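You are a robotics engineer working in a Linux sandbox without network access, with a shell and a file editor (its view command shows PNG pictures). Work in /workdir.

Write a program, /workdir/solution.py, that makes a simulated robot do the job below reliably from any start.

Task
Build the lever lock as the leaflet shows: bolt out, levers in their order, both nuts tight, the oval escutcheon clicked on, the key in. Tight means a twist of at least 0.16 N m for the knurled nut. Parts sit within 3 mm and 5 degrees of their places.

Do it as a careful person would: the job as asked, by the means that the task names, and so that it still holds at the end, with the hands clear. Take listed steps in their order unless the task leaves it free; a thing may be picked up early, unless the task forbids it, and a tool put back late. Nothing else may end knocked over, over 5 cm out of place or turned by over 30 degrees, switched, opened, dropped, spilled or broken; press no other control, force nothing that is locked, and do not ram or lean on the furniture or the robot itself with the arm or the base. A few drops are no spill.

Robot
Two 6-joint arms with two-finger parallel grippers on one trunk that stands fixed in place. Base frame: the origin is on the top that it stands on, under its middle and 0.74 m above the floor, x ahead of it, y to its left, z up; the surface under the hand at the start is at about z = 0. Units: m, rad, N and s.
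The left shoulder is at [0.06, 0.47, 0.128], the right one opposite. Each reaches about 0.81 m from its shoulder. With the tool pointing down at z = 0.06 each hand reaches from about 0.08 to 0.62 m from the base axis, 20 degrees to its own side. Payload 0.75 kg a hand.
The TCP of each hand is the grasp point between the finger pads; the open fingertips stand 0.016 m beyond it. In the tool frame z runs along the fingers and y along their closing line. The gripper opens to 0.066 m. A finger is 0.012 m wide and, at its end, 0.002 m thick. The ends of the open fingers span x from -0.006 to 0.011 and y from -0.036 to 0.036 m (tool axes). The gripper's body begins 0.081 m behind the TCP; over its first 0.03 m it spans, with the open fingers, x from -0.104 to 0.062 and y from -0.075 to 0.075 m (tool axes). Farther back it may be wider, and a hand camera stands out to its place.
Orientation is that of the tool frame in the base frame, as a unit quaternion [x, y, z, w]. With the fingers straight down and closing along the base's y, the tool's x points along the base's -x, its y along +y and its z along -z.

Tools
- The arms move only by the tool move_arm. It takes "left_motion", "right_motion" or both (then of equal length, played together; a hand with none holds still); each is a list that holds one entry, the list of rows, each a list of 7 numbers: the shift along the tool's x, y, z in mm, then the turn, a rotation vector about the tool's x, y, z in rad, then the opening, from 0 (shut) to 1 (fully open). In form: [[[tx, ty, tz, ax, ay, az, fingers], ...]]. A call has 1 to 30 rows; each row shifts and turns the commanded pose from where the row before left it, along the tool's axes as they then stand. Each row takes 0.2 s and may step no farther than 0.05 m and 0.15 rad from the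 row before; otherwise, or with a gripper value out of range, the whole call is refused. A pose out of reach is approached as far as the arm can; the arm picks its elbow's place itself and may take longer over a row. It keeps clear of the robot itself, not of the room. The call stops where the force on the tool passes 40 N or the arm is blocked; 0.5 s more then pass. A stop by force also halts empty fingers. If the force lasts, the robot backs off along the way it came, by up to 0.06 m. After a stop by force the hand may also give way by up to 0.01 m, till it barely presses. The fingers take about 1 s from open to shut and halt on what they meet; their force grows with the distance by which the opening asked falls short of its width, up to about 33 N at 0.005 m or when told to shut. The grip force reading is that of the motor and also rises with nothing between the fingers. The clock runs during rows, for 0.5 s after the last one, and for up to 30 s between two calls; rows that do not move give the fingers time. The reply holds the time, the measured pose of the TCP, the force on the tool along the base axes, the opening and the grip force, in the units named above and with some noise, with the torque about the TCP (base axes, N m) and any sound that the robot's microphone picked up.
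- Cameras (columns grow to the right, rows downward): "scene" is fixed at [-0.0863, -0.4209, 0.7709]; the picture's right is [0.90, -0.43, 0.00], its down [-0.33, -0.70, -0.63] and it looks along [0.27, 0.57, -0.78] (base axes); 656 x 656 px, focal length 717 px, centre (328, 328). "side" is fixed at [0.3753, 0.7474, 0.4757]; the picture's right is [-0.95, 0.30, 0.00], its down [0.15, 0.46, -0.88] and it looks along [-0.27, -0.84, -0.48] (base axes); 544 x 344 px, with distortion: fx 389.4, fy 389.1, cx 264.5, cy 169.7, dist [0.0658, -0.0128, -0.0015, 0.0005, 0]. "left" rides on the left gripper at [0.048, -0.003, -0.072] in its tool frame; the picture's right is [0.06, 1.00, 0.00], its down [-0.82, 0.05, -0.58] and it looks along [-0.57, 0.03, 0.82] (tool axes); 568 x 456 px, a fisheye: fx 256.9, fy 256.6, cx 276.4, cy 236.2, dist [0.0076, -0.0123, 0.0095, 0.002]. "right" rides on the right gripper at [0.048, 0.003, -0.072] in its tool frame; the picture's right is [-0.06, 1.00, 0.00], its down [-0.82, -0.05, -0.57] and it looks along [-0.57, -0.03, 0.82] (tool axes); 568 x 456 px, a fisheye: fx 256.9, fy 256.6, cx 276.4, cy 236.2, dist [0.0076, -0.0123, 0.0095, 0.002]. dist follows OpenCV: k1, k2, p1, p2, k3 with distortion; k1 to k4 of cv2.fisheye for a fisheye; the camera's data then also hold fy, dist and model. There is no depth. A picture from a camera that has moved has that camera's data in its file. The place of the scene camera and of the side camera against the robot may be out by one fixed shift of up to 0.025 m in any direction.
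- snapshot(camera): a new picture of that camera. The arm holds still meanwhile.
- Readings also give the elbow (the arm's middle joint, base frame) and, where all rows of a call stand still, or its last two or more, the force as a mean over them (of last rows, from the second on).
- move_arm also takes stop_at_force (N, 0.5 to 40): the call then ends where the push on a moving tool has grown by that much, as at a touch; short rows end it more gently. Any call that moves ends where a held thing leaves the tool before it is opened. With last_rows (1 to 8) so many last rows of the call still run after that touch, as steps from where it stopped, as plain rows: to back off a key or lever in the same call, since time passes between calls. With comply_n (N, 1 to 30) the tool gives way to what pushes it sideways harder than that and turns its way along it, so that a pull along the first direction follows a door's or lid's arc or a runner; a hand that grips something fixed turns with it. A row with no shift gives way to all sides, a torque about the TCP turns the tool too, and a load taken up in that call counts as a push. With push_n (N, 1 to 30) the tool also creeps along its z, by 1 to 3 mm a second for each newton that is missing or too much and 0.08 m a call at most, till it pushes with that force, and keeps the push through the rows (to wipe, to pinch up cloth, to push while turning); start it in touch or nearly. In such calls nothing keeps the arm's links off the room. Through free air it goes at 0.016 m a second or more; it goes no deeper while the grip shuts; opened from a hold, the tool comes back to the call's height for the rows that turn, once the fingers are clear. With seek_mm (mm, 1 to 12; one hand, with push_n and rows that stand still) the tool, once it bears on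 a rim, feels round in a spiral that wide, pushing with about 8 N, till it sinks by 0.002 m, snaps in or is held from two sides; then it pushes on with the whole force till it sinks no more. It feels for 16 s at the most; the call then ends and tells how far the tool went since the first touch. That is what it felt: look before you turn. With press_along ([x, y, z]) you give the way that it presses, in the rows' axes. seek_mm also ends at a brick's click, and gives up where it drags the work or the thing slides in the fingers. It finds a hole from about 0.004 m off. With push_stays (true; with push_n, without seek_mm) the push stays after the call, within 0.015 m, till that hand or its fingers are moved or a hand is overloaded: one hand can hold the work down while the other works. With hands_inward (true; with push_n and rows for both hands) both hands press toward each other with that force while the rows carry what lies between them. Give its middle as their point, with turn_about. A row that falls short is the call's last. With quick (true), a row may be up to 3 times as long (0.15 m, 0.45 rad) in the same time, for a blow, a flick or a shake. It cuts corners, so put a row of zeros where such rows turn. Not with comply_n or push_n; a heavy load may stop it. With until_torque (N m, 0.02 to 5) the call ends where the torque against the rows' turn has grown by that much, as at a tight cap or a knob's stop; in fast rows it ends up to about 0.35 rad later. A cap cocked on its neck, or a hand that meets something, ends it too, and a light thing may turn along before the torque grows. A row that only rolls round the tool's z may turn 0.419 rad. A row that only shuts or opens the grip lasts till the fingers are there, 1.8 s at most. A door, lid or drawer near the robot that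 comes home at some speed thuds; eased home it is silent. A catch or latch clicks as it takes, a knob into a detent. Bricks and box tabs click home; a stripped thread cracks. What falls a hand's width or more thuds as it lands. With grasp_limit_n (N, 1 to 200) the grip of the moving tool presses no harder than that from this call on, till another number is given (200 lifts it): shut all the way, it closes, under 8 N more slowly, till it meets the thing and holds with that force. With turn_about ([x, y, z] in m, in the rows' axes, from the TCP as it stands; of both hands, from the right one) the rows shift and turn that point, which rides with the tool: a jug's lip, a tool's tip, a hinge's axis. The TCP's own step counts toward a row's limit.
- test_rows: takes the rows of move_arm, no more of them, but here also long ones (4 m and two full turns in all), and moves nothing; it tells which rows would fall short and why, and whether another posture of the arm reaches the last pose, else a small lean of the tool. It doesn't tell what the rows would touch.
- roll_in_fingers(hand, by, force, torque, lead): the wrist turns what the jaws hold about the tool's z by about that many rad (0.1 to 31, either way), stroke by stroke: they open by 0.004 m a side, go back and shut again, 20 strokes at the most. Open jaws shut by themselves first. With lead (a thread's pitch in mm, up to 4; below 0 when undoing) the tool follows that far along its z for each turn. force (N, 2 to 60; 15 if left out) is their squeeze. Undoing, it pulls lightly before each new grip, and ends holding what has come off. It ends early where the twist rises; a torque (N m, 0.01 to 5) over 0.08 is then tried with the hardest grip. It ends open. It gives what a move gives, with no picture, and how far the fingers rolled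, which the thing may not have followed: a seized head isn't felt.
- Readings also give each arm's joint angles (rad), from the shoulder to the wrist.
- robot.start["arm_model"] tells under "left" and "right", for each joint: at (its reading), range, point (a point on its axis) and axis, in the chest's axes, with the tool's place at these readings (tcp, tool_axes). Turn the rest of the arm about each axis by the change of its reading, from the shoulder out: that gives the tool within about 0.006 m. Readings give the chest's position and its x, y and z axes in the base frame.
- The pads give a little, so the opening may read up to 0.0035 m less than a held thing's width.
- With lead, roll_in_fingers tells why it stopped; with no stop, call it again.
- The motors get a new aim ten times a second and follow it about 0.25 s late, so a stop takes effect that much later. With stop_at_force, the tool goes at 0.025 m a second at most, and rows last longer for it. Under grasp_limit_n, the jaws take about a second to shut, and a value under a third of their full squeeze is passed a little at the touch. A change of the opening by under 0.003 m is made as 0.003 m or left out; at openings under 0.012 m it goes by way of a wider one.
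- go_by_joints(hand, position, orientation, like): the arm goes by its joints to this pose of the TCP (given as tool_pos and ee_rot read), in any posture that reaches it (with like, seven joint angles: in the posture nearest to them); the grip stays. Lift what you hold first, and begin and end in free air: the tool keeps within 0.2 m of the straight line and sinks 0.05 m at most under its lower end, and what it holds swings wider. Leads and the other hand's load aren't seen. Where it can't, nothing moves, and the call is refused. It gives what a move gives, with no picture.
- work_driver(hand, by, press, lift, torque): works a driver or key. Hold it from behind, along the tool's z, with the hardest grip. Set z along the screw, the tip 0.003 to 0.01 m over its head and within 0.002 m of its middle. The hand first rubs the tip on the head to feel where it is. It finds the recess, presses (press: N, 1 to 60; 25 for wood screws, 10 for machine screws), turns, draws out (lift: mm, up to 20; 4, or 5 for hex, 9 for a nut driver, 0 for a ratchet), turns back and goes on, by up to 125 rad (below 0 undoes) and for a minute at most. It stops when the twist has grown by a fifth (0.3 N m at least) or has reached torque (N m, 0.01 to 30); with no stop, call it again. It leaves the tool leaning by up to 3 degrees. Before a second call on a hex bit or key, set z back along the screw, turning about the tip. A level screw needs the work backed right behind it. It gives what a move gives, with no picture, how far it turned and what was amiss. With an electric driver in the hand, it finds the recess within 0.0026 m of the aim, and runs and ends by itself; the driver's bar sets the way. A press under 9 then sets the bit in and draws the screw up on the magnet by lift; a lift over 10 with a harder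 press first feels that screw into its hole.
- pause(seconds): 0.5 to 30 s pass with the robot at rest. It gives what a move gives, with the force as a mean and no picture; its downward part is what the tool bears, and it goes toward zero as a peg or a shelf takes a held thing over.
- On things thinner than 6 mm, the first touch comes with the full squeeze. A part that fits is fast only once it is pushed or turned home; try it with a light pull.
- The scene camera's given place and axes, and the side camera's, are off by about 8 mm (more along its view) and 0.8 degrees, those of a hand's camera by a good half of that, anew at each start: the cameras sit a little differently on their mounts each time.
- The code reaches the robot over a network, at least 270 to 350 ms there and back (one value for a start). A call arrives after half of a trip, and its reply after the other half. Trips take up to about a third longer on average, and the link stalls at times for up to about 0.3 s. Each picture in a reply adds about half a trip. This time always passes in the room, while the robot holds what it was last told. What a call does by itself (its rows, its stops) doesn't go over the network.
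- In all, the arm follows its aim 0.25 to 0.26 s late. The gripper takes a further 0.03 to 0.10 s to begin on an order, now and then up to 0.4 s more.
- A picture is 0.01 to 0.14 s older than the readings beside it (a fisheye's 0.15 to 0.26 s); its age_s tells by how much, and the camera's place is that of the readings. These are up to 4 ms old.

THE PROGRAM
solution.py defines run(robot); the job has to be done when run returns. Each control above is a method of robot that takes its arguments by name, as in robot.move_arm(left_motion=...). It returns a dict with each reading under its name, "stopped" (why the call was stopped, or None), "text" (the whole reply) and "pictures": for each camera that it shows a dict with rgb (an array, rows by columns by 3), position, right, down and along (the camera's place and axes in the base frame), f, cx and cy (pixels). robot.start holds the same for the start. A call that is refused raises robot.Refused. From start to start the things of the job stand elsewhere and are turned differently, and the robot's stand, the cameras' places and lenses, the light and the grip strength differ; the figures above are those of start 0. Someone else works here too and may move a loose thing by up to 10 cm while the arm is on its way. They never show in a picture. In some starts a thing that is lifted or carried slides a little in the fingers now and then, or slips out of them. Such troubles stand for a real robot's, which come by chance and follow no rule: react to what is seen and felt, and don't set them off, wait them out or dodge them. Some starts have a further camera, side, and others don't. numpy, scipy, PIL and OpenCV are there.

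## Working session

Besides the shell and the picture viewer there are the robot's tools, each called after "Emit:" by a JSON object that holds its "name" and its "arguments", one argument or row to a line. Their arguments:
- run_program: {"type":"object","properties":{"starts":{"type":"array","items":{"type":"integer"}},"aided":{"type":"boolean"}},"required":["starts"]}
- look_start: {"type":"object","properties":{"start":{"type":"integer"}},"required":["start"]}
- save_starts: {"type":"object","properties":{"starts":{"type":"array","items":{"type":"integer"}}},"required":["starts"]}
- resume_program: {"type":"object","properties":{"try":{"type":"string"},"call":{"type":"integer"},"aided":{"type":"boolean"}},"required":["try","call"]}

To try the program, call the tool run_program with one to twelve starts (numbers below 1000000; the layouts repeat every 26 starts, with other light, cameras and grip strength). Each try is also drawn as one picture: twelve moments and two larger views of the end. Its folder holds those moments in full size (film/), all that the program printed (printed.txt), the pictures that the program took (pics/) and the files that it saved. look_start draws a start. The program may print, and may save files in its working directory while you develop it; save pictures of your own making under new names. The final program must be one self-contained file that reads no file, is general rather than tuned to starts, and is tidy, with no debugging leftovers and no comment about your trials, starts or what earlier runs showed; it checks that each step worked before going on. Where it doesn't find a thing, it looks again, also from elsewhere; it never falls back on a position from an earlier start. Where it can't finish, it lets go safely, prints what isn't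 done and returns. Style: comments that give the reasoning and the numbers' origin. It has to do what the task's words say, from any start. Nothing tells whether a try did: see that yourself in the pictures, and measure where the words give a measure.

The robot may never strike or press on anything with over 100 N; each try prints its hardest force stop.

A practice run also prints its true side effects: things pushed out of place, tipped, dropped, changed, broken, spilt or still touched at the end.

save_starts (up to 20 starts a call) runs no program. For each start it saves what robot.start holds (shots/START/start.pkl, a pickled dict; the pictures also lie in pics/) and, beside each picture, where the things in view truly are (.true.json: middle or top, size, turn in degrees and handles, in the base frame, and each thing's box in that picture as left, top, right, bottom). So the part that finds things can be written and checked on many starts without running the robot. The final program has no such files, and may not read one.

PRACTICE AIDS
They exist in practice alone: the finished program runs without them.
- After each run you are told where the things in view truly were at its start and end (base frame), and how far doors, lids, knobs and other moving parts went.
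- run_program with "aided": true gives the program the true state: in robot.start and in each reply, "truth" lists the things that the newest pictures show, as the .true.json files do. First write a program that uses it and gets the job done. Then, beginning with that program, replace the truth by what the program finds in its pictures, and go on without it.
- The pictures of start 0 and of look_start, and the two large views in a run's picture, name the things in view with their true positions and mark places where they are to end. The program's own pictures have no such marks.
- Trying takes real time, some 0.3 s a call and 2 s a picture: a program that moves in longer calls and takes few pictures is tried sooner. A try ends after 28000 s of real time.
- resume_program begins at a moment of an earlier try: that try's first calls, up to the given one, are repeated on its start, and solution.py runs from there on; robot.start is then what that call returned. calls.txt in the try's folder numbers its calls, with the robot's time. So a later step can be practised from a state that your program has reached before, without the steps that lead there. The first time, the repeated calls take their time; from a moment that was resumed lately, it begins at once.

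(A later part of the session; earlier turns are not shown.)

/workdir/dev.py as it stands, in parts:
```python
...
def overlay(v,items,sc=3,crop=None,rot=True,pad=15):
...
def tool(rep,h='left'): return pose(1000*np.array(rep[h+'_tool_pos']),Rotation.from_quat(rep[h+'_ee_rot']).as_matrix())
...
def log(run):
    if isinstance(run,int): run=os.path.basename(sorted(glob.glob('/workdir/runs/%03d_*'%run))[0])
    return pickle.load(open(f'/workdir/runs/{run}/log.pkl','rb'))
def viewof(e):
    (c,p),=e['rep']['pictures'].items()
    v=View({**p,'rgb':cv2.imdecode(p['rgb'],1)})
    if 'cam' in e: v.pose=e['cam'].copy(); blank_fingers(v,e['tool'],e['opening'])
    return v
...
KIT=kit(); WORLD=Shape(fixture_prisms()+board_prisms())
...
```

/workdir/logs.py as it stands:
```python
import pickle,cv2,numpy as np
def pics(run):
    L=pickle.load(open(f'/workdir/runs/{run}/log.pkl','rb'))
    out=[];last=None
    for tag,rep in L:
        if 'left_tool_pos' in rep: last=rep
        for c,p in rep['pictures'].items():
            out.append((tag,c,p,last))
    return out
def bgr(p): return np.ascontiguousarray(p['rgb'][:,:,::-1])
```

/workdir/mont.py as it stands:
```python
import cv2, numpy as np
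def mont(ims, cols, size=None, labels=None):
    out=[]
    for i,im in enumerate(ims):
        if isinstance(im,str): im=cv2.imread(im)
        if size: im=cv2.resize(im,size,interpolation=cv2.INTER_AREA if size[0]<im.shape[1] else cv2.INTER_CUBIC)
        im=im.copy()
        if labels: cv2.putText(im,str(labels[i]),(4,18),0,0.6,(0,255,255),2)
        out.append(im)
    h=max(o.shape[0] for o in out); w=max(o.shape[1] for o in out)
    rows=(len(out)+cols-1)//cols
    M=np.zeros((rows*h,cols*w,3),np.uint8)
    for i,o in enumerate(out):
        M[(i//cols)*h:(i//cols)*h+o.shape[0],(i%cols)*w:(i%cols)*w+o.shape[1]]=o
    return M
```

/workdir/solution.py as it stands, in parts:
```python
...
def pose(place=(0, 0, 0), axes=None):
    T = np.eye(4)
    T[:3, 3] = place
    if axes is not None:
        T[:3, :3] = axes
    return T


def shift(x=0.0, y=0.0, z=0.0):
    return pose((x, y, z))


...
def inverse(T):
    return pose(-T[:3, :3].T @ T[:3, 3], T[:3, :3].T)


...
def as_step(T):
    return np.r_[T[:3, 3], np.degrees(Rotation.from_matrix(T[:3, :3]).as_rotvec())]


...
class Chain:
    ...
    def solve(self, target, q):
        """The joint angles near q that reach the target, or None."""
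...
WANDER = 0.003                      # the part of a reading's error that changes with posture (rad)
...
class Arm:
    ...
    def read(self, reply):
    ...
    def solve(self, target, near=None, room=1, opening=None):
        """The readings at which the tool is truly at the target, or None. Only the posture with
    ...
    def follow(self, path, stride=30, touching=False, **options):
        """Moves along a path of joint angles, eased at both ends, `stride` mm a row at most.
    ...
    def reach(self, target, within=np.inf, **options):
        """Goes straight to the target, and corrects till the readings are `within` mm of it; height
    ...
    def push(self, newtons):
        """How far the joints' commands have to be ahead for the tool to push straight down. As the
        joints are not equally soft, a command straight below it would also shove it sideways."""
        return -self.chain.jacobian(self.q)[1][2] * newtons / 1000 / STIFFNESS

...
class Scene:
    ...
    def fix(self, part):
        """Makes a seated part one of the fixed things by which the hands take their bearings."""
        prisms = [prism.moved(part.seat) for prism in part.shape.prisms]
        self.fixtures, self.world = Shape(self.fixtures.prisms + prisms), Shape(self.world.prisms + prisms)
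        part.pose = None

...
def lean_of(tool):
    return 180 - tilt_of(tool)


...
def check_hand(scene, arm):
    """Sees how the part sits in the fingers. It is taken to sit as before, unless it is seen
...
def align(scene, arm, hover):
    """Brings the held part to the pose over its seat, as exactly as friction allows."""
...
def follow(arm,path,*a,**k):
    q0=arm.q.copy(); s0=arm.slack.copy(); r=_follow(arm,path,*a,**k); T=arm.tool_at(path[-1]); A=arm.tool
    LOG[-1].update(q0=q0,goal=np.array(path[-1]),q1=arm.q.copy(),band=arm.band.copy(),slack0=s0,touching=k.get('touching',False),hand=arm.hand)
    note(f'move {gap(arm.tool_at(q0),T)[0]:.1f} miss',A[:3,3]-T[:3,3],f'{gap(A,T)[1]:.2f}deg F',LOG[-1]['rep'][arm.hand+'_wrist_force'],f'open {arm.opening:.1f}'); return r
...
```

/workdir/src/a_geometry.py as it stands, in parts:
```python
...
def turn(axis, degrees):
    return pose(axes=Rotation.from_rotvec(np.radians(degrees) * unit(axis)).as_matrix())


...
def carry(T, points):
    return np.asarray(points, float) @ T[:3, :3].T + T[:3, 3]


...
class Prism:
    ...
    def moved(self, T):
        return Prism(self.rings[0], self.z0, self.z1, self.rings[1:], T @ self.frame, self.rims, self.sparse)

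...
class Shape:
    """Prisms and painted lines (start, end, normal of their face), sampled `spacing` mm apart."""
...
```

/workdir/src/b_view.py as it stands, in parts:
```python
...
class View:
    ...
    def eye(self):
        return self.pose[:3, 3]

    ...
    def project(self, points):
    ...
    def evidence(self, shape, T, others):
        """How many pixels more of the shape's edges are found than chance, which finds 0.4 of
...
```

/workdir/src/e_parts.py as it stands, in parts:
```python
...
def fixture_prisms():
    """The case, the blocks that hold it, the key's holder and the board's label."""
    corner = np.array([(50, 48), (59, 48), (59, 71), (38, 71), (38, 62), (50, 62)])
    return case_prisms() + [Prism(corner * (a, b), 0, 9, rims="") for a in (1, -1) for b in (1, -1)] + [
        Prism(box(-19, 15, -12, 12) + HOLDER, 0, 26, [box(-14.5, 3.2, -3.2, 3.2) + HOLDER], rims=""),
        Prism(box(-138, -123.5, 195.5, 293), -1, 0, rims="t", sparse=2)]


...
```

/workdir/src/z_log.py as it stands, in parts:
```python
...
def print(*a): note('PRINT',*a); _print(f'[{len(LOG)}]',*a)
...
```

```bash
cd /workdir && cat src/z_log.py && cat mk.sh && sed -n '/^def log/,$p' dev.py && ls runs/028_start183 && sed -n 634,645p runs/028_start183/calls.txt | cut -c1-150
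```

```text
import pickle,time,traceback,resource
np.set_printoptions(precision=2, suppress=True, linewidth=170)
LOG=[]; NOTES=[]; CTX={'tag':'','t0':time.time()}
def note(*a):
    s=' '.join(str(x) for x in a); NOTES.append(f"[{len(LOG)}] "+s)
_print=print
def print(*a): note('PRINT',*a); _print(f'[{len(LOG)}]',*a)
class Spy:
    def __init__(s,r): s.r=r; s.start=r.start; s.Refused=r.Refused; s.n=0; CTX['truth']=r.start.get('truth')
    def __getattr__(s,k):
        f=getattr(s.r,k)
        def call(**a):
            t=time.time()
            if t-CTX['t0']>CTX.get('budget',6000): raise RuntimeError('budget')
            rep=f(**a); s.n+=1
            e={kk:v for kk,v in rep.items() if kk!='pictures'}
            e['pictures']={c:{**p,'rgb':cv2.imencode('.png',p['rgb'])[1]} for c,p in rep['pictures'].items()}
            LOG.append(dict(kind=k,args=a,rep=e,tag=CTX['tag'],t0=t-CTX['t0'],t1=time.time()-CTX['t0']))
            if k=='snapshot': CTX['truth']=rep.get('truth')
            if rep.get('stopped'): note('STOPPED',k,rep['stopped'])
            if rep.get('heard'): note('HEARD',rep['heard'])
            if k=='roll_in_fingers': note('rolled',rep.get('fingers rolled'),rep.get('strokes'))
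            if 'push_n' in a: note('push',a['push_n'],rep['left_tool_pos'],rep['left_mean force'])
            return rep
        return call
def true_of(part):
    n={'bolt':'lock bolt','cap':'lock cap','nut':'knurled nut','escutcheon':'oval escutcheon','key':'six-lever key'}.get(part.name,part.name.replace(' lever','-tipped lever'))
    T=[t for t in (CTX['truth'] or []) if t['name']==n]
    if not T or 'C' not in CTX: return None
    for t in CTX['truth']:
        if t['name']=='lever lock case': CTX['C']=np.r_[np.array(t['centre'][:2])*1000,12]; CTX['Cy']=wrap(t['yaw']+90)
    a=CTX.get('Cy',0); a=a if abs(a)<20 else 0
    return [(turn(Z,-a)[:3,:3]@(np.array(t['centre'])*1000-CTX['C']),wrap(t['yaw']+90-a),t['tilt']) for t in T]
def tr(part,T):
    ts=true_of(part)
    if not ts or T is None: return ''
    m=carry(T,part.shape.middle); t=min(ts,key=lambda t:np.linalg.norm(t[0]-m))
    return f"| err {np.round(m-t[0],1)} yaw {wrap(yaw_of(T)-t[1]):.1f} tilt {tilt_of(T):.1f}/{t[2]}"
def where(part): return 'None' if part.pose is None else f'{np.round(part.middle,1)} y{yaw_of(part.pose):.0f} t{tilt_of(part.pose):.0f}'
def hook(cls,name,after,before=None):
    f=getattr(cls,name) if isinstance(cls,type) else cls[name]
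    def g(*a,**k):
        if before: before(*a,**k)
        r=f(*a,**k)
        if after: after(r,*a,**k)
        return r
    if isinstance(cls,type): setattr(cls,name,g)
    else: cls[name]=g
G=globals()
def _look(view,scene,arm):
    LOG[-1].update(cam=view.pose.copy(),tool=arm.tool,opening=arm.opening,hand=arm.hand,mount=arm.mount,q=arm.q.copy(),parts=[None if p.pose is None else p.pose.copy() for p in scene.parts],fits=[],leaflet=scene.leaflet,state=arm.state.copy(),hold=arm.hold if arm.held else None)
hook(Scene,'look',_look); hook(Scene,'find_case',_look)
_learn=Arm.learn
def learn(arm,view,world):
    T=arm.tool; _learn(arm,view,world); note(f'  world {world.support:.2f} n{world.count:.0f} jump',as_step(inverse(T)@arm.tool))
Arm.learn=learn
def keep(scene,part,T,s):
    for e in LOG[::-1]:
        if 'fits' in e: e['fits'].append((scene.parts.index(part),T.copy(),s)); break
def _track(f,scene,part,view,guess,*a,**k):
    keep(scene,part,f.pose,f.support)
    note(f'  track {part.name} {f.support:.2f} n{f.count:.0f} d',as_step(inverse(guess)@f.pose),tr(part,f.pose))
hook(Scene,'track',_track)
_fit=fit
def fit(*a,**k):
    f=_fit(*a,**k); CTX.setdefault('fits',[]).append(f); del CTX['fits'][:-20]; return f
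def _hand(r,scene,arm):
    p=arm.held; f=CTX['fits'][-1] if p.name!='key' else [f for f in CTX['fits'] if f.pose is p.pose][0]; keep(scene,p,p.pose,f.support)
    note(f'  hand {p.name} {f.support:.2f} n{f.count:.0f}','SLID' if arm.anchor is not CTX['anchor'] else '','d',as_step(inverse(CTX['hold'])@arm.hold),'seat',as_step(inverse(p.seat)@p.pose),tr(p,p.pose))
hook(G,'check_hand',_hand,lambda scene,arm:CTX.update(hold=arm.hold,anchor=arm.anchor))
def _examine(fs,part,spot,F,*a):
    note(f'  examine {part.name} at',np.round(spot),len(F),[(float(round(f.rating,2)),int(tilt_of(f.pose))) for f in fs[:4]],tr(part,fs[0].pose if fs else None))
hook(G,'examine',_examine)
hook(G,'search',lambda r,scene,part,*a:note('search',part.name,where(part)))
hook(G,'inspect',lambda r,scene,part:(note('inspect',part.name,r,where(part)),r and keep(scene,part,part.pose,1)))
_rate=rate
def rate(*a):
    f=_rate(*a); CTX['rating']=f.rating; return f
hook(G,'check_place',lambda r,scene,arm,part,first:first and note(f'  rating {CTX["rating"]:.2f}'))
hook(G,'plan',lambda t,scene,part:note('take None') if t is None else note('take',t.arm.hand,f'{t.cost:.1f} lean {lean_of(part.pose@t.alike@t.hold):.0f}',as_step(t.hold),t.opening,None if t.put is None else as_step(t.put),f'{time.time()-CTX["tp"]:.1f}s'),lambda *a:CTX.update(tp=time.time()))
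hook(G,'seating',None)
for _n in ('pick','set_down','lead_in','wiggle','check_seat','screw_down','click_on','put_away','find'): hook(G,_n,None,lambda *a,_n=_n,**k:note('--',_n))
def _assemble(scene,part):
    CTX['tag']=part.name; note('=====',part.name,int(time.time()-CTX['t0']),'s')
    if len(LOG): open('notes.txt','w').write('\n'.join(NOTES)+'\n')
hook(G,'assemble',None,_assemble)
_follow=Arm.follow
def follow(arm,path,*a,**k):
    q0=arm.q.copy(); s0=arm.slack.copy(); r=_follow(arm,path,*a,**k); T=arm.tool_at(path[-1]); A=arm.tool
    LOG[-1].update(q0=q0,goal=np.array(path[-1]),q1=arm.q.copy(),band=arm.band.copy(),slack0=s0,touching=k.get('touching',False),hand=arm.hand)
    note(f'move {gap(arm.tool_at(q0),T)[0]:.1f} miss',A[:3,3]-T[:3,3],f'{gap(A,T)[1]:.2f}deg F',LOG[-1]['rep'][arm.hand+'_wrist_force'],f'open {arm.opening:.1f}'); return r
Arm.follow=follow
hook(Arm,'grip',lambda r,arm,o:note('grip',round(o,1),f'-> {arm.opening:.1f}',LOG[-1]['rep'][arm.hand+'_finger_force']))
hook(Arm,'press',lambda r,arm,n:note('push',n,arm.tool[:3,3],LOG[-1]['rep'].get('left_mean force')))
work=run
def run(robot):
    spy=Spy(robot); t=CTX['t0']=time.time()
    C=[t for t in robot.start.get('truth') or [] if t['name']=='lever lock case']
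    if C: CTX['C']=np.r_[np.array(C[0]['centre'][:2])*1000,12]
    try: work(spy)
    except Exception as e: note(traceback.format_exc()); _print('budget' if str(e)=='budget' else traceback.format_exc()[-700:])
    finally:
        pickle.dump(LOG,open('log.pkl','wb')); open('notes.txt','w').write('\n'.join(NOTES)+'\n'); _print('calls',len(LOG),'secs',int(time.time()-t),'MB',resource.getrusage(0).ru_maxrss//1024)
#!/bin/bash
# mk.sh [experiment]: build solution.py
cd /workdir
if [ -z "$1" ]; then cat src/[a-y]_*.py > solution.py; else cat src/[a-y]_*.py src/z_log.py ex/$1.py > solution.py; fi
python3 -m py_compile solution.py && wc -l solution.py
def log(run):
    if isinstance(run,int): run=os.path.basename(sorted(glob.glob('/workdir/runs/%03d_*'%run))[0])
    return pickle.load(open(f'/workdir/runs/{run}/log.pkl','rb'))
def viewof(e):
    (c,p),=e['rep']['pictures'].items()
    v=View({**p,'rgb':cv2.imdecode(p['rgb'],1)})
    if 'cam' in e: v.pose=e['cam'].copy(); blank_fingers(v,e['tool'],e['opening'])
    return v
def img(v,sc=1): return cv2.rotate(cv2.resize(v.rgb.astype(np.uint8)[:,:,::-1],None,fx=sc,fy=sc,interpolation=cv2.INTER_CUBIC),cv2.ROTATE_180)
KIT=kit(); WORLD=Shape(fixture_prisms()+board_prisms())
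def show(e,sc=2,crop=None,world=False):
    v=viewof(e); items=[(KIT[i].shape,T) for i,T,s in e.get('fits',[])]
    if world or not items: items.append((WORLD,np.eye(4)))
    return overlay(v,items,sc,crop,pad=40)
def views(run): return [(e,viewof(e)) for e in log(run) if 'cam' in e]
NAMES={'bolt':'lock bolt','cap':'lock cap','nut':'knurled nut','escutcheon':'oval escutcheon','key':'six-lever key'}
def tname(n): return NAMES.get(n,n.replace(' lever','-tipped lever'))
def truths(L):
    """name -> list of (centre in world, yaw, tilt), first seen in the log"""
    T={}
    for e in L:
        for t in e['rep'].get('truth') or []:
            l=T.setdefault(t['name'],[])
            if (t['name']=='knurled nut' and all(np.linalg.norm(np.array(t['centre'])-u['centre'])>0.01 for u in l)) or not l: l.append(t)
    C=np.r_[np.array(T['lever lock case'][0]['centre'][:2])*1000,12]
    return {n:[(np.array(t['centre'])*1000-C,wrap(t['yaw']+90),t.get('tilt',0)) for t in l] for n,l in T.items()}
def crop_at(v,P,r=30,size=240):
    u=v.project(P); d=np.linalg.norm(P-v.eye); k=r*257/d
    if not v.is_free(u[None])[0]: return None
    M=np.array([[-2*k/size,0,u[0]+k],[0,-2*k/size,u[1]+k]])
    return cv2.warpAffine(v.rgb.astype(np.uint8)[:,:,::-1].copy(),M,(size,size),flags=cv2.INTER_CUBIC|cv2.WARP_INVERSE_MAP)
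RUNS=[f'013_start{s}' for s in range(6)]+[f'014_start{s}' for s in (6,13,15,18,19,20,21,28,29,30)]
class FakeRobot:
    def __init__(s,n): s.start=startof(n if os.path.exists(f'/workdir/shots/{n}') else n%26)
def offline(run):
    L=log(run); n=int(run.split('start')[1]); sc=Scene(FakeRobot(n)); V=[(e,viewof(e)) for e in L if 'cam' in e]
    for a in sc.arms:
        E=[e for e,v in V if e['hand']==a.hand]
        if E: e=E[0]; a.mount=e['mount']; a.state[:3]=0; 
    C=np.array((211,80,12) if n%26 in (0,1,6,10,11,13,20,22,23,24) else (261,130,12))
    for a in sc.arms: a.state[:3]=-C
    return sc,V,truths(L)
def state_at(run,n,L=None):
    """the Scene as it was at call number n (1-based, as in the notes)"""
    L=L or log(run); s=int(run.split('start')[1]); sc=Scene(FakeRobot(s))
    for e in L[:n]:
        if 'cam' in e:
            a=sc.left if e['hand']=='left' else sc.right
            a.mount=e['mount']; a.state=e['state'].copy(); a.q_seen=e['q'].copy(); sc.leaflet=e['leaflet']
            for p,T in zip(sc.parts,e['parts']): p.pose=None if T is None else T.copy()
            for i,T,_ in e['fits']: sc.parts[i].pose=T.copy()
        if 'left_tool_pos' in e['rep']:
            for a in sc.arms: a.read(e['rep'])
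    return sc
calls.txt
film
film.png
log.pkl
notes.txt
pics
printed.txt
solution.py
634 2106.3 s move_arm
635 2109.6 s move_arm
636 2110.0 s snapshot
637 2117.6 s move_arm
638 2118.0 s snapshot
639 2122.8 s move_arm
640 2124.7 s move_arm
641 2125.0 s snapshot
642 2130.0 s move_arm
643 2130.3 s snapshot
644 2135.1 s move_arm
645 2135.4 s snapshot
```

```bash
cd /workdir && ls -t ex | head -20; grep -l "resume\|state_at\|pickle.loads" ex/* | head; ls runs | tail -30 | tr '\n' ' '; cat src/c_chain.py | head -30; python3 - <<'E'
from dev import *
L=log('028_start183'); print(L[640]['rep'].keys()); print(L[640].keys())
E
```

```text
same.py
drop2.py
drop.py
late.py
probe.py
full.py
e3.py
e2.py
e1.py
025_start113 025_start116 025_start118 025_start119 025_start121 025_start124 025_start126 025_start128 026_start130 026_start131 026_start138 026_start141 026_start142 026_start143 026_start144 026_start147 026_start148 026_start152 027_start155 027_start161 027_start163 027_start165 027_start173 027_start179 028_start183 028_start186 028_start192 028_start196 028_start201 028_start204 
# --------------------------------------------------------------------------------------
# Kinematics
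# --------------------------------------------------------------------------------------

MOVING = [0, 1, 3, 4, 5, 6]         # the third of the seven joints in the readings is a dummy
DOWN = turn(Y, 180)                 # fingers straight down, closing along y, camera towards -x


class Chain:
    """An arm's six joints as arm_model gives them; joint angles are in radians."""

    def __init__(self, start, hand):
        model = start["arm_model"][hand]
        chest = pose(1000 * np.array(start["chest position"]))
        self.zero = np.array(model["at"])[MOVING]
        self.limits = np.array(model["range"])[MOVING]
        self.points = carry(chest, 1000 * np.array(model["point"])[MOVING])
        self.axes = unit(np.array(model["axis"])[MOVING])
        axes = Rotation.from_matrix(np.array(model["tool_axes"]).T).as_matrix()
        self.tool = chest @ pose(1000 * np.array(model["tcp"]), axes)
        self.skews = np.cross(self.axes[:, None], np.eye(3)).transpose(0, 2, 1)

    def spread(self, q):
        """The tool's pose, and a point on each joint's axis and that axis, at the angles q."""
        angle = (q - self.zero)[:, None, None]
        turns = np.eye(3) + np.sin(angle) * self.skews + (1 - np.cos(angle)) * self.skews @ self.skews
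        R, p = np.eye(3), np.zeros(3)
        points, axes = np.empty((6, 3)), np.empty((6, 3))
        for i in range(6):
dict_keys(['stopped', 'text', 'taken', 'pictures'])
dict_keys(['kind', 'args', 'rep', 'tag', 't0', 't1', 'cam', 'tool', 'opening', 'hand', 'mount', 'q', 'parts', 'fits', 'leaflet', 'state', 'hold'])
```

Emit:
{"name": "save_starts", "arguments": {
  "starts": [183]
}}

```text
shots/183: start.pkl, pics/000_scene.true.json, pics/000_right.true.json, pics/000_left.true.json, pics/000_side.true.json
```

```bash
cd /workdir && cat > k3.py <<'E'
from dev import *
import base64
L=log('028_start183'); S=pickle.load(open('shots/183/start.pkl','rb')); S={k:v for k,v in S.items() if k not in('pictures','truth')}
e=L[637]; r=[x for x in L[:641] if 'cam' in x and x['hand']=='right'][-1]
e1=L[640]
D=dict(S=S,mount=e['mount'],state=e['state'],q=e['q'],parts=e1['parts'],hold=e1['hold'],band=L[639]['band'],slack=L[641]['slack0'],leaflet=e['leaflet'],rstate=r['state'],rmount=r['mount'])
D={k:(v.tolist() if isinstance(v,np.ndarray) else v) for k,v in D.items()}
D['parts']=[None if p is None else p.tolist() for p in D['parts']]
D['leaflet']=None if D['leaflet'] is None else [float(x) for x in D['leaflet']]
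open('ex/k_state.txt','w').write('D='+repr(D)+'\n'); print(len(repr(D)), 'array' in repr(D), [p is None for p in D['parts']])
E
python3 k3.py
cat > ex/k_body.txt <<'E'
def restore(robot):
    class R: start={**D['S'],**{k:v for k,v in robot.start.items() if k not in ('arm_model','chest position')}}
    sc=Scene(R); sc.robot=robot
    for a in sc.arms: a.robot=robot
    a=sc.left; a.mount=np.array(D['mount']); a.state=np.array(D['state']); a.q_seen=np.array(D['q']); a.band=np.array(D['band']); a.slack=np.array(D['slack'])
    a.cov=np.diag(np.r_[.5,.5,.5,[0.002]*6,[WANDER]*6]**2); sc.leaflet=D['leaflet']
    sc.right.state=np.array(D['rstate']); sc.right.mount=np.array(D['rmount']); sc.parked={sc.right}
    for p,T in zip(sc.parts,D['parts']):
        if p.name=='cap': sc.fix(p)
        else: p.pose=None if T is None else np.array(T)
    key=sc.parts[-1]; a.held=key; a.hold=a.anchor=np.array(D['hold']); a.width=28; a.fingers=0; a.anchor_opening=a.opening
    return sc,a,key
def rub(arm, seat, hold, radius, newtons, depth=0, ax=1):
    level, path = shift(z=max((arm.tool - seat @ hold)[2, 3], (arm.tool @ inverse(hold) - seat)[2, 3])-depth) @ seat, []
    for a in np.linspace(0, 10 * np.pi, 51):
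        size = radius * np.sin(a / 10)
        at = level @ shift(ax*size * np.cos(a), size * np.sin(a))
        path.append(arm.solve(at @ hold, arm.q, 0.1))
    if all(q is not None for q in path):
        arm.follow(np.array(path) + arm.push(newtons), stride=radius, touching=True)
def zof(arm,key): return (arm.tool@inverse(arm.hold)-key.seat)[:3,3]
def work(robot):
    sc,arm,key=restore(robot); seat=key.seat; hover=shift(z=40)@seat; aim=shift(z=30)@seat
    check_hand(sc,arm); t0=time.time()
    for i in range(40):
        if time.time()-t0>TMAX: break
        align(sc,arm,hover); h0=arm.hold; out=[f'lean {lean_of(arm.hold):.0f}']
        off=OFFS[i%len(OFFS)]
        arm.reach(shift(*off)@aim@arm.hold,stride=4,touching=True); out.append(f'off {off} direct {zof(arm,key)}')
        v=VARS[i%len(VARS)]
        for radius in (2,3):
            if zof(arm,key)[2]<32: break
            check_hand(sc,arm)
            rub(arm,seat,arm.hold,radius,*v); out.append(f'rub{v} {zof(arm,key)}')
            arm.reach(aim@arm.hold,stride=4,touching=True); out.append(f'sink {zof(arm,key)}')
        ok=zof(arm,key)[2]<32
        check_hand(sc,arm)
        print('IN' if ok else 'NO',*out,'roll %.1f'%as_step(inverse(h0)@arm.hold)[4])
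        arm.reach(shift(z=hover[2, 3] - key.pose[2, 3]) @ arm.tool, 3, stride=6); check_hand(sc,arm)
E
(cat ex/k_state.txt; echo "TMAX=240; OFFS=[(0,0),(0,1.5),(0,-1.5)]; VARS=[(1,0,0.6),(2,0,0.6)]"; cat ex/k_body.txt) > ex/key1.py; ./mk.sh key1
python3 - <<'E'
import pickle
exec(open('/workdir/solution.py').read())
L=pickle.load(open('/workdir/runs/028_start183/log.pkl','rb'))
class R: start=L[639]['rep']
sc,a,key=restore(R); print(zof(a,key), lean_of(a.hold), a.holds)
E
```

```text
6540 False [False, False, False, False, False, False, False, False, False, True, False, False, False, False]
2470 solution.py
[0] [ 0.15  0.55 40.38] 29.795343355410353 True
```

Emit:
{"name": "resume_program", "arguments": {
  "try": "028_start183",
  "call": 640,
  "aided": true
}}

```text
start 183: the program ran to its end; ended at 2253 s after 45 calls; force stops 0; side effects: ll key is still touched; picture: runs/030_start183/film.png
truly, at the start (base frame, m): lock bolt middle [0.356, 0.212, 0.018], turned 92.0 degrees; red-tipped lever middle [0.277, 0.226, 0.023], turned -90.0 degrees; white-tipped lever middle [0.13, 0.226, 0.023], turned -90.0 degrees; blue-tipped lever middle [0.204, 0.331, 0.023], turned -90.0 degrees; black-tipped lever middle [0.276, 0.331, 0.023], turned -90.0 degrees; green-tipped lever middle [0.13, 0.331, 0.023], turned -90.0 degrees; purple-tipped lever middle [0.203, 0.226, 0.023], turned -90.0 degrees; spring comb middle [0.357, 0.13, 0.011], turned 152.0 degrees; ward block middle [0.119, 0.042, 0.02], turned 111.0 degrees; lock cap middle [0.206, -0.07, 0.019], turned -90.0 degrees; six-lever key middle [0.133, -0.17, 0.054], turned -90.0 degrees; knurled nut middle [0.328, -0.169, 0.019], turned 53.0 degrees; knurled nut middle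 [0.382, -0.149, 0.007], turned 12.0 degrees; oval escutcheon middle [0.105, -0.055, 0.024], turned 0.0 degrees; lock leaflet middle [0.509, 0.165, 0.133], turned -83.0 degrees; lever lock case middle [0.211, 0.08, 0.03], turned -90.0 degrees
truly, at the end (base frame, m): lock bolt middle [0.233, 0.098, 0.028], turned -90.0 degrees; red-tipped lever middle [0.23, 0.072, 0.019], turned -89.0 degrees; white-tipped lever middle [0.234, 0.072, 0.021], turned -91.0 degrees; blue-tipped lever middle [0.231, 0.073, 0.024], turned -90.0 degrees; black-tipped lever middle [0.229, 0.072, 0.026], turned -91.0 degrees; green-tipped lever middle [0.232, 0.072, 0.029], turned -90.0 degrees; purple-tipped lever middle [0.231, 0.073, 0.031], turned -90.0 degrees; spring comb middle [0.254, 0.07, 0.025], turned 90.0 degrees; ward block middle [0.182, 0.089, 0.023], turned -90.0 degrees; lock cap middle [0.21, 0.081, 0.042], turned -91.0 degrees; six-lever key middle [0.201, 0.09, 0.097], turned -91.0 degrees; knurled nut middle [0.176, 0.033, 0.044], turned -78.0 degrees; knurled nut middle [0.252, 0.129, 0.044], turned -28.0 degrees; oval escutcheon middle [0.194, 0.089, 0.05], turned 90.0 degrees; lever lock case middle [0.211, 0.081, 0.03], turned -90.0 degrees; lock kit board middle [0.205, 0.08, 0.019], turned -90.0 degrees
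[6] IN lean 30 off (0, 0) direct [ 0.14 -0.45 30.81] roll 0.8
[25] NO lean 28 off (0, 1.5) direct [ 0.12 -2.1  34.78] rub(2, 0, 0.6) [ 0.45  0.21 35.34] sink [ 1.24 -4.1  34.95] rub(2, 0, 0.6) [ 0.37 -0.06 34.6 ] sink [ 0.54 -3.19 34.6 ] roll -1.8
[43] IN lean 29 off (0, -1.5) direct [ 1.46 -3.86 34.65] rub(1, 0, 0.6) [ 0.97  0.29 34.87] sink [ 2.01 -2.61 34.75] rub(1, 0, 0.6) [-0.76  1.98 35.69] sink [ 0.22 -0.01 30.98] roll -6.4
calls 45 secs 307 MB 160
```

```bash
cd /workdir && uptime && ps aux --sort=-%cpu | head -5 | cut -c1-150 && sed 's/  */ /g' runs/030_start183/notes.txt | grep -v world | cut -c1-150; python3 - <<'E'
import pickle,numpy as np
for r in ('030_start183','028_start196'):
    L=pickle.load(open(f'/workdir/runs/{r}/log.pkl','rb'))
    for k in ('snapshot','move_arm'): print(r,k,np.mean([e['t1']-e['t0'] for e in L if e['kind']==k]),sum(e['kind']==k for e in L), L[-1]['t1'])
E
```

```text
 04:41:02 up 22:28,  0 users,  load average: 0.30, 0.15, 0.06
USER       PID %CPU %MEM    VSZ   RSS TTY      STAT START   TIME COMMAND
root         1  0.6  0.3  69460 16284 ?        S<Ll Dec24   8:08 /process_api --firecracker-init --addr 0.0.0.0:2024 --max-ws-buffer-size 32768 --bloc
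root      4765  0.2  0.0      0     0 ?        I    04:33   0:01 [kdamond.0]
root        43  0.0  0.0      0     0 ?        SN   Dec24   0:34 [khugepaged]
[1] hand key 0.53 n167 SLID d [ 0.05 -0.03 -0.2 -0.17 -0.03 -0.15] seat [-0.2 0.75 40.03 0.13 0.09 -0.21] | err [ 0.9 -0.3 -1. ] yaw 0.8 tilt 0.2/2
[2] move 0.6 miss [ 1.1 -0.64 0.3 ] 0.36deg F [1.1, -1.8, -1.0] open 26.8
[3] move 1.3 miss [0.11 0.36 0.47] 0.23deg F [0.7, -1.0, 0.2] open 26.8
[4] hand key 0.53 n167 SLID d [ 0. 0.08 -0. 0.11 -0.02 -0.05] seat [ 0.16 -0.08 40.82 -0.07 -0.1 0.24] | err [ 1.1 -1. -1.2] yaw 0.2 tilt 0.1/3
[5] move 10.8 miss [ 0.31 -0.35 0.8 ] 0.31deg F [1.4, 0.0, -0.4] open 26.8
[6] hand key 0.56 n159 SLID d [-0.49 0.08 0.14 0.27 0.76 0.12] seat [ 0.5 -0.74 30.35 -0.77 -0.07 0.54] | err [ 0.4 -1.2 -0.7] yaw 0.5 tilt 0.8/2
[6] PRINT IN lean 30 off (0, 0) direct [ 0.14 -0.45 30.81] roll 0.8
[7] move 9.6 miss [-1.01 0.18 0.51] 0.23deg F [-0.5, 1.3, -0.5] open 26.8
[8] hand key 0.59 n165 SLID d [-0.13 0.02 -0.13 0.1 0.91 0.22] seat [-0.9 -2.2 40.54 -1.87 0.08 0.74] | err [ 1.2 -1.8 -1.5] yaw 0.7 tilt 1.9/2
[9] move 1.1 miss [ 0.6 -0.12 -0.74] 0.27deg F [0.8, -0.5, 0.2] open 26.8
[10] hand key 0.58 n164 SLID d [-0.16 -0.07 0.03 -0.23 0.28 -0.37] seat [ 1.24 -0.46 39.46 -0.28 -0.02 -0.16] | err [ 1.2 -2.3 -1.5] yaw 0.8 tilt 0.3/
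[11] move 1.3 miss [ 0.03 -0.81 0.15] 0.16deg F [-0.3, -0.5, 1.0] open 26.8
[12] move 0.8 miss [-0.77 0.57 -1.08] 0.29deg F [0.4, 0.2, -1.2] open 26.8
[13] move 1.4 miss [-0.76 0.09 0.54] 0.17deg F [0.1, 0.5, 0.1] open 26.8
[14] move 0.9 miss [0.76 0.12 0.36] 0.18deg F [0.1, -0.1, -1.0] open 26.8
[15] hand key 0.58 n164 SLID d [ 0.01 0.01 0.05 0.08 -0.01 0.09] seat [ 0.29 0.25 40.15 -0.07 0.01 0.16] | err [ 1.3 -1.7 -1.9] yaw 0.2 tilt 0.1/0
[16] move 10.2 miss [ 0.17 -2.62 4.73] 0.69deg F [-1.2, -0.1, 3.0] open 26.8
[17] hand key 0.58 n165 SLID d [ 0.25 -0.07 0.05 -0.09 -1.6 0.05] seat [-0.21 -0.18 35.07 0.88 0.19 0.12] | err [ 0.9 -1.8 -0.9] yaw 0.1 tilt 0.9/2
[19] move 4.0 miss [ 1.01 -1.1 2.93] 0.52deg F [0.2, -1.2, 0.5] open 26.8
[20] move 5.4 miss [ 0.79 -2.83 4.89] 0.92deg F [0.2, 0.5, 3.7] open 26.8
[21] hand key 0.48 n163 SLID d [-0.27 0.12 0.02 0.43 0.62 -0.08] seat [ 1.84 -4.66 34.84 -1.46 -0.7 0.27] | err [ 1.3 -3.6 -1.2] yaw 0.3 tilt 1.6/3
[23] move 4.9 miss [ 0.88 -1.37 2.49] 0.55deg F [-0.1, -1.8, 1.1] open 26.8
[24] move 4.6 miss [ 0.18 -1.96 4.54] 0.90deg F [1.1, -2.1, 3.7] open 26.8
[25] hand key 0.51 n164 SLID d [ 0.13 0.06 0.17 0.24 -0.81 -0.35] seat [ 1.21 -2.06 34.84 -0.05 -0.64 -0.4 ] | err [ 0.7 -3. -1.2] yaw 0.6 tilt 0.6/4
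[25] PRINT NO lean 28 off (0, 1.5) direct [ 0.12 -2.1 34.78] rub(2, 0, 0.6) [ 0.45 0.21 35.34] sink [ 1.24 -4.1 34.95] rub(2, 0, 0.6) [ 0.37 -0.06 34.
[26] move 5.2 miss [-0.17 0.07 -1.25] 0.28deg F [-1.1, -0.5, -1.0] open 26.8
[27] hand key 0.51 n166 SLID d [ 0.06 -0.1 -0.14 -0.15 0.11 -0.07] seat [ 0.7 -1.9 38.58 0.07 -0.48 -0.69] | err [ 1.3 -3.9 -1.4] yaw 0.3 tilt 0.5/4
[28] move 2.5 miss [ 0.45 -0.57 -0.5 ] 0.25deg F [1.2, 0.2, -0.4] open 26.8
[29] hand key 0.52 n165 SLID d [-0.2 0.05 0.03 0.12 0.69 0.02] seat [ 0.58 -1.27 39.22 -0.74 -0.17 0.29] | err [ 1.5 -3.7 -1.8] yaw 0.3 tilt 0.8/4
[30] move 0.9 miss [-1.46 1.28 -2.13] 0.71deg F [0.4, 1.0, -2.0] open 26.8
[31] move 2.9 miss [-0.83 -1.55 0.93] 0.33deg F [-0.2, -1.3, 0.7] open 26.8
[32] move 2.0 miss [-0.25 0.24 0.64] 0.46deg F [-0.4, -1.1, 0.9] open 26.8
[33] hand key 0.52 n165 SLID d [ 0.05 -0.05 -0.02 -0.1 -0.29 -0.11] seat [ 0.34 0.02 41.11 0.15 -0.33 -0.51] | err [ 1.1 -4.1 -1.9] yaw 0.5 tilt 0.4/5
[34] move 11.2 miss [ 1.1 -1.43 4.61] 0.68deg F [-0.6, -0.4, 2.0] open 26.8
[35] hand key 0.48 n165 SLID d [ 0.06 0.04 0.42 0.08 -1.2 -0.06] seat [ 1.91 -1.88 34.9 0.57 -0.35 0.03] | err [ 0.7 -3.3 -1.1] yaw 0.0 tilt 0.7/6
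[37] move 4.0 miss [ 1.32 -0.37 1.31] 0.24deg F [0.4, -0.3, 0.3] open 26.8
[38] move 5.0 miss [ 1.5 -1.77 4.72] 0.67deg F [0.0, 1.3, 3.5] open 26.8
[39] hand key 0.57 n172 SLID d [ 0.68 0.1 1.3 0.04 -5.26 0.01] seat [ 1.93 5.03 36.12 4.7 -0.29 -0.28] | err [ 0.7 -1.4 -0. ] yaw -0.3 tilt 4.7/7
[41] move 3.3 miss [-0.4 1.24 0.95] 0.25deg F [-0.7, 0.2, 0.0] open 26.8
[42] move 6.0 miss [-0.23 0.22 0.97] 0.37deg F [-0.3, -0.6, -0.6] open 26.8
[43] hand key 0.56 n166 SLID d [ 0.1 0.18 0.32 0.41 0.03 -0.03] seat [ 0.58 0.17 31.37 -0.17 -0.65 0.12] | err [1.1 0.3 0.4] yaw 0.1 tilt 0.7/1
[43] PRINT IN lean 29 off (0, -1.5) direct [ 1.46 -3.86 34.65] rub(1, 0, 0.6) [ 0.97 0.29 34.87] sink [ 2.01 -2.61 34.75] rub(1, 0, 0.6) [-0.76 1.98 3
[44] move 8.6 miss [ 0.29 0.96 -0.07] 0.49deg F [0.4, 1.0, -0.7] open 26.8
[45] hand key 0.57 n174 SLID d [ 0.38 -0.03 -0.37 -0.18 -1.39 -0.17] seat [ 1.14 2.68 39.76 1.24 -0.74 -0.63] | err [ 0.6 0.8 -0.3] yaw 0.4 tilt 1.4/1
030_start183 snapshot 2.043794885277748 16 304.45927691459656
030_start183 move_arm 7.960746312963551 29 304.45927691459656
028_start196 snapshot 2.4076871741901744 165 3214.516299009323
028_start196 move_arm 4.46410263991088 356 3214.516299009323
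```

```bash
cd /workdir && for d in runs/02[678]_*; do echo "$(basename $d) $(grep calls $d/printed.txt | tail -1) robot $(tail -1 $d/calls.txt | cut -d' ' -f2)"; done; ls -ld --time-style=full-iso runs/02[89]* runs/030*/* | cut -c30-; python3 - <<'E'
import pickle,numpy as np
L=pickle.load(open('/workdir/runs/028_start183/log.pkl','rb'))
print('183 at 640',L[639]['t1'],'in calls',sum(e['t1']-e['t0'] for e in L[:640]),'late moves',np.mean([e['t1']-e['t0'] for e in L[640:700] if e['kind']=='move_arm']))
E
```

```text
026_start130 calls 722 secs 4875 MB 328 robot 2772.5
026_start131 calls 586 secs 4283 MB 343 robot 2182.2
026_start138 calls 594 secs 4166 MB 336 robot 2141.7
026_start141 calls 572 secs 3892 MB 333 robot 1923.8
026_start142 calls 560 secs 3763 MB 310 robot 1951.0
026_start143 calls 563 secs 3684 MB 341 robot 1894.2
026_start144 calls 168 secs 5757 MB 324 robot 2908.6
026_start147 calls 707 secs 4480 MB 323 robot 2512.8
026_start148 calls 597 secs 4040 MB 330 robot 2066.4
026_start152 calls 755 secs 6032 MB 469 robot 3777.1
027_start155 calls 816 secs 4300 MB 350 robot 2875.7
027_start161 calls 964 secs 4757 MB 373 robot 3473.3
027_start163 calls 767 secs 4038 MB 357 robot 2672.9
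027_start165 calls 755 secs 4013 MB 348 robot 2636.6
027_start173 calls 647 secs 3358 MB 319 robot 2125.6
027_start179 calls 1188 secs 6004 MB 466 robot 4255.1
028_start183 calls 900 secs 4511 MB 318 robot 2869.4
028_start186 calls 622 secs 3493 MB 316 robot 2192.9
028_start192 calls 626 secs 3451 MB 321 robot 2101.6
028_start196 calls 529 secs 3214 MB 320 robot 1837.1
028_start201 calls 531 secs 3210 MB 314 robot 1801.9
028_start204 calls 559 secs 3341 MB 322 robot 1962.3
096 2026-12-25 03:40:31.038511464 +0000 runs/028_start183
096 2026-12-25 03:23:13.630558053 +0000 runs/028_start186
096 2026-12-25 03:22:08.662560971 +0000 runs/028_start192
096 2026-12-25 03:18:02.790572012 +0000 runs/028_start196
096 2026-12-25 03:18:02.726572015 +0000 runs/028_start201
096 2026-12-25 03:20:26.978565537 +0000 runs/028_start204
609 1970-01-01 00:00:00.000000000 +0000 runs/030_start183/calls.txt
096 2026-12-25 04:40:34.918349618 +0000 runs/030_start183/film
060 1970-01-01 00:00:00.000000000 +0000 runs/030_start183/film.png
180 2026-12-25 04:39:00.742353847 +0000 runs/030_start183/log.pkl
897 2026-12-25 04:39:00.746320680 +0000 runs/030_start183/notes.txt
096 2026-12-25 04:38:57.777445976 +0000 runs/030_start183/pics
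460 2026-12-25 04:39:00.746320680 +0000 runs/030_start183/printed.txt
441 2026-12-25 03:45:53.660684098 +0000 runs/030_start183/solution.py
183 at 640 3443.800056219101 in calls 2994.592087507248 late moves 4.561576147874196
```

```bash
cd /workdir && sed -n '/def outline/,/^def sweep/p' src/b_view.py | head -150; cat > k4.py <<'E'
from dev import *
L=log('030_start183'); key=KIT[-1]; ims=[]
fix=Shape(fixture_prisms()+[p.moved(KIT[9].seat) for p in KIT[9].shape.prisms])
for n in (1,4,10,15,27,29,33,45):
    e=L[n-1]; v=viewof(e); T=e['fits'][-1][1]
    oth=[(fix,np.eye(4))]+[(p.shape,P) for p,P in zip(KIT[:-1],e['parts']) if P is not None]
    t=[t for t in e['rep'].get('truth') or [] if 'key' in t['name']]
    ev=[v.evidence(key.shape,T@shift(z=70)@turn(X,a)@shift(z=-70),oth) for a in range(-8,10)]
    print(n,t and t[0]['tilt'],np.round(ev).astype(int))
    c=v.project(carry(T,np.array([[-4,0,8.]])))[0]; h=30; crop=(c[0]-h,c[1]-h,c[0]+h,c[1]+h); W=380
    for it in ([],[(key.shape,T)]):
        im=cv2.resize(overlay(v,it,W/(2*h),crop),(W,W)); cv2.putText(im,f'{n}',(4,16),0,0.55,(0,255,255),2); ims.append(im)
cv2.imwrite('v/a.png',np.vstack([np.hstack(ims[i:i+4]) for i in range(0,len(ims),4)]))
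print(t, as_step(e['hold']), e['hold'])
E
python3 k4.py
```

```text
    def outline(self, shape, T, others=()):
        """The shape's visible samples: their indices, pixels, normals in the picture and weights."""
        index = np.flatnonzero(shape.seen_from(carry(inverse(T), self.eye)))
        points = carry(T, shape.points[index])
        pixels = self.project(points)
        keep = self.is_free(pixels) if len(index) else np.zeros(0, bool)
        keep[keep] = ~self.hidden(points[keep], others)
        index, points, pixels = index[keep], points[keep], pixels[keep]
        tangents = shape.tangents[index] @ T[:3, :3].T
        along = unit(self.project(points + 0.2 * tangents) - pixels)
        broadside = np.linalg.norm(np.cross(tangents, unit(self.eye - points)), axis=1)
        return index, pixels, along[:, ::-1] * (1, -1), shape.weights[index] * broadside

    def matches(self, outline, slides, spread):
        """For each slide of an outline over the picture (one for all its samples, or one for
        each), the weight of the samples that lie on edges."""
        _, pixels, normals, weights = outline
        maps, stride = self.edge_maps(spread), len(pixels) // 200 + 1
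        way = np.round(np.arctan2(normals[::stride, 1], normals[::stride, 0]) * 8 / np.pi).astype(int) % 8
        at = np.round(pixels[::stride] + slides.reshape(len(slides), -1, 2)[:, ::stride]).astype(int)
        at = np.clip(at, 0, (maps.shape[2] - 1, maps.shape[1] - 1))
        return maps[way, at[..., 1], at[..., 0]] @ weights[::stride] * stride / 255

    def trace(self, pixels, normals, reach):
        """Looks `reach` pixels to both sides of each pixel for the likeliest edge. Gives its
        offset, its strength (0 to 1) and which way it turns brighter."""
        steps = np.arange(-reach - 1.5, reach + 1.6, 0.5)
        along = normals[:, ::-1] * (1, -1)
        line = pixels[:, None] + normals[:, None] * steps[:, None]
        profile = sum(self.sample(self.smoothed, line + k * along[:, None]) for k in (-1, 0, 1)) / 3
        slope = profile[:, 2:] - profile[:, :-2]
        steep = np.sqrt((slope ** 2).mean(2))
        strength = steep / (profile[:, 1:-1].mean(2) + 40)
        strength = strength ** 2 / (strength ** 2 + 0.03 ** 2) * self.is_free(line[:, 1:-1])
        peak = (steep[:, 1:-1] >= steep[:, :-2]) & (steep[:, 1:-1] > steep[:, 2:])
        merit = peak * strength[:, 1:-1] * steep[:, 1:-1] ** 0.3 * np.exp(-(steps[2:-2] / (reach + 0.5)) ** 2)
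        rows, best = np.arange(len(pixels)), merit.argmax(1) + 1
        left, mid, right = (steep[rows, best + k] for k in (-1, 0, 1))
        offset = steps[best + 1] + 0.25 * np.clip((right - left) / np.maximum(2 * mid - left - right, 1e-6), -1, 1)
        found = strength[rows, best] * (merit.max(1) > 0)
        return offset, found, slope[rows, best].mean(1) / np.maximum(mid, 1e-6)

    def evidence(self, shape, T, others):
        """How many pixels more of the shape's edges are found than chance, which finds 0.4 of
        them, would give. Edges that fall together in the picture count once."""
        index, pixels, normals, weights = self.outline(shape, T, others)
        if not len(index):
            return 0.0
        offset, found, _ = self.trace(pixels, normals, 1.5)
        lengths = weights * shape.spacing * self.focal[0] / np.linalg.norm(carry(T, shape.points[index]) - self.eye, axis=1)
        apart = pixels[:, None] - pixels
        near = np.exp(-((apart * normals).sum(2) / 2.5) ** 2 - (cross2(apart, normals) / 5) ** 2) * (normals @ normals.T) ** 8
        crowd = near @ lengths / (5 * np.sqrt(np.pi))
        return (lengths / np.maximum(crowd, 1)) @ (found * np.exp(-(offset / 1.2) ** 2) - 0.4)


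class Fit:
    """A fitted pose, its covariance, how much of the shape's visible edges was found there
    (0 to 1), and how many samples that rests on."""

    def __init__(self, T, cov, support=0.0, count=0.0):
        self.pose, self.cov, self.support, self.count = T, cov, support, count
        self.rating = support


def fit(shape, start, views, cov, reaches=(4, 3, 2, 1.5), prior=None, others=()):
    """Moves the shape till its edges lie on those in the pictures. `cov` tells how far, in the
    shape's own axes, the pose is expected to differ from `prior`. A seventh unknown takes up
    glare, which makes bright faces look a fraction of a pixel wider all round."""
    T, glare = start, 0.0
    prior = start if prior is None else prior
    pull = np.eye(7) / 0.4 ** 2
    pull[:6, :6] = np.linalg.inv(cov)
    for reach in reaches:
        traces = []
        for view in views:
            index, pixels, normals, weights = view.outline(shape, T, others)
            if len(index):
                offset, found, sign = view.trace(pixels, normals, reach)
                aims = (pixels * normals).sum(1) + offset
                traces.append((view, shape.points[index], normals, aims, weights, found, sign))
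        if not traces:
            return Fit(prior, cov)
        for _ in range(3):
            H, g = pull.copy(), -pull @ np.r_[as_step(inverse(prior) @ T), glare]
            support = count = 0.0
            for view, points, normals, aims, weights, found, sign in traces:
                at = (view.project(carry(T, points + 0.05 * np.eye(4, 3)[:, None])) * normals).sum(2)
                across = (at[:3] - at[3]).T / 0.05
                J = np.c_[across, np.radians(np.cross(points, across)), -sign]
                miss = aims - at[3] + glare * sign
                # Neighbouring samples err together, so each counts as if it were off by a pixel.
                w = weights * found / (1 + (miss / (0.3 * reach + 0.1)) ** 2) ** 2
                H += J.T @ (J * w[:, None])
                g += J.T @ (w * miss)
                support += (weights * found * np.exp(-(miss / 1.2) ** 2)).sum()
                count += weights.sum()
            step = np.linalg.solve(H, g)
            T, glare = T @ as_pose(step[:6]), glare + step[6]
    return Fit(T, np.linalg.inv(H)[:6, :6], support / max(count, 1e-6), count)


def sweep(view, shape, poses, radius, spread=2, others=(), keep=4):
1 2 [-44 -19   9  28  41  67  84  73  81  76  64  39  26  20   0  13   1 -17]
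4 3 [-36 -16   9  28  37  68  80  71  76  64  56  56  21  12  13  -9  -3  -5]
10 0 [-55 -55 -49 -35 -13  13  32  68  95  75  95  66  52  58  33  34  31   7]
15 0 [-57 -59 -55 -38 -10  16  37  70  98  73  91  70  56  57  30  37  27   7]
27 4 [-59 -62 -51 -39 -24  -6  12  32  59  57  83  88  79  70  64  36  30  27]
29 4 [-59 -57 -48 -32 -24 -10  12  35  62  62  81  93 100  76  85  50  44  29]
33 5 [-57 -54 -43 -30 -25  -5  15  33  59  59  79  90  81  72  70  44  38  21]
45 1 [-33 -23  -8   4  20  58  70  65  90  66  44  43  35   5  18  -6 -24 -17]
[{'name': 'six-lever key', 'centre': [0.201, 0.09, 0.097], 'size': [0.005, 0.028, 0.084], 'yaw': -91.0, 'tilt': 1, 'foot_top_z': [0.054, 0.139]}] [  0.78   2.9   82.07 106.35 109.62 -37.67] [[-0.04  1.   -0.04  0.78]
 [ 0.81  0.01 -0.58  2.9 ]
 [-0.58 -0.06 -0.81 82.07]
 [ 0.    0.    0.    1.  ]]
```

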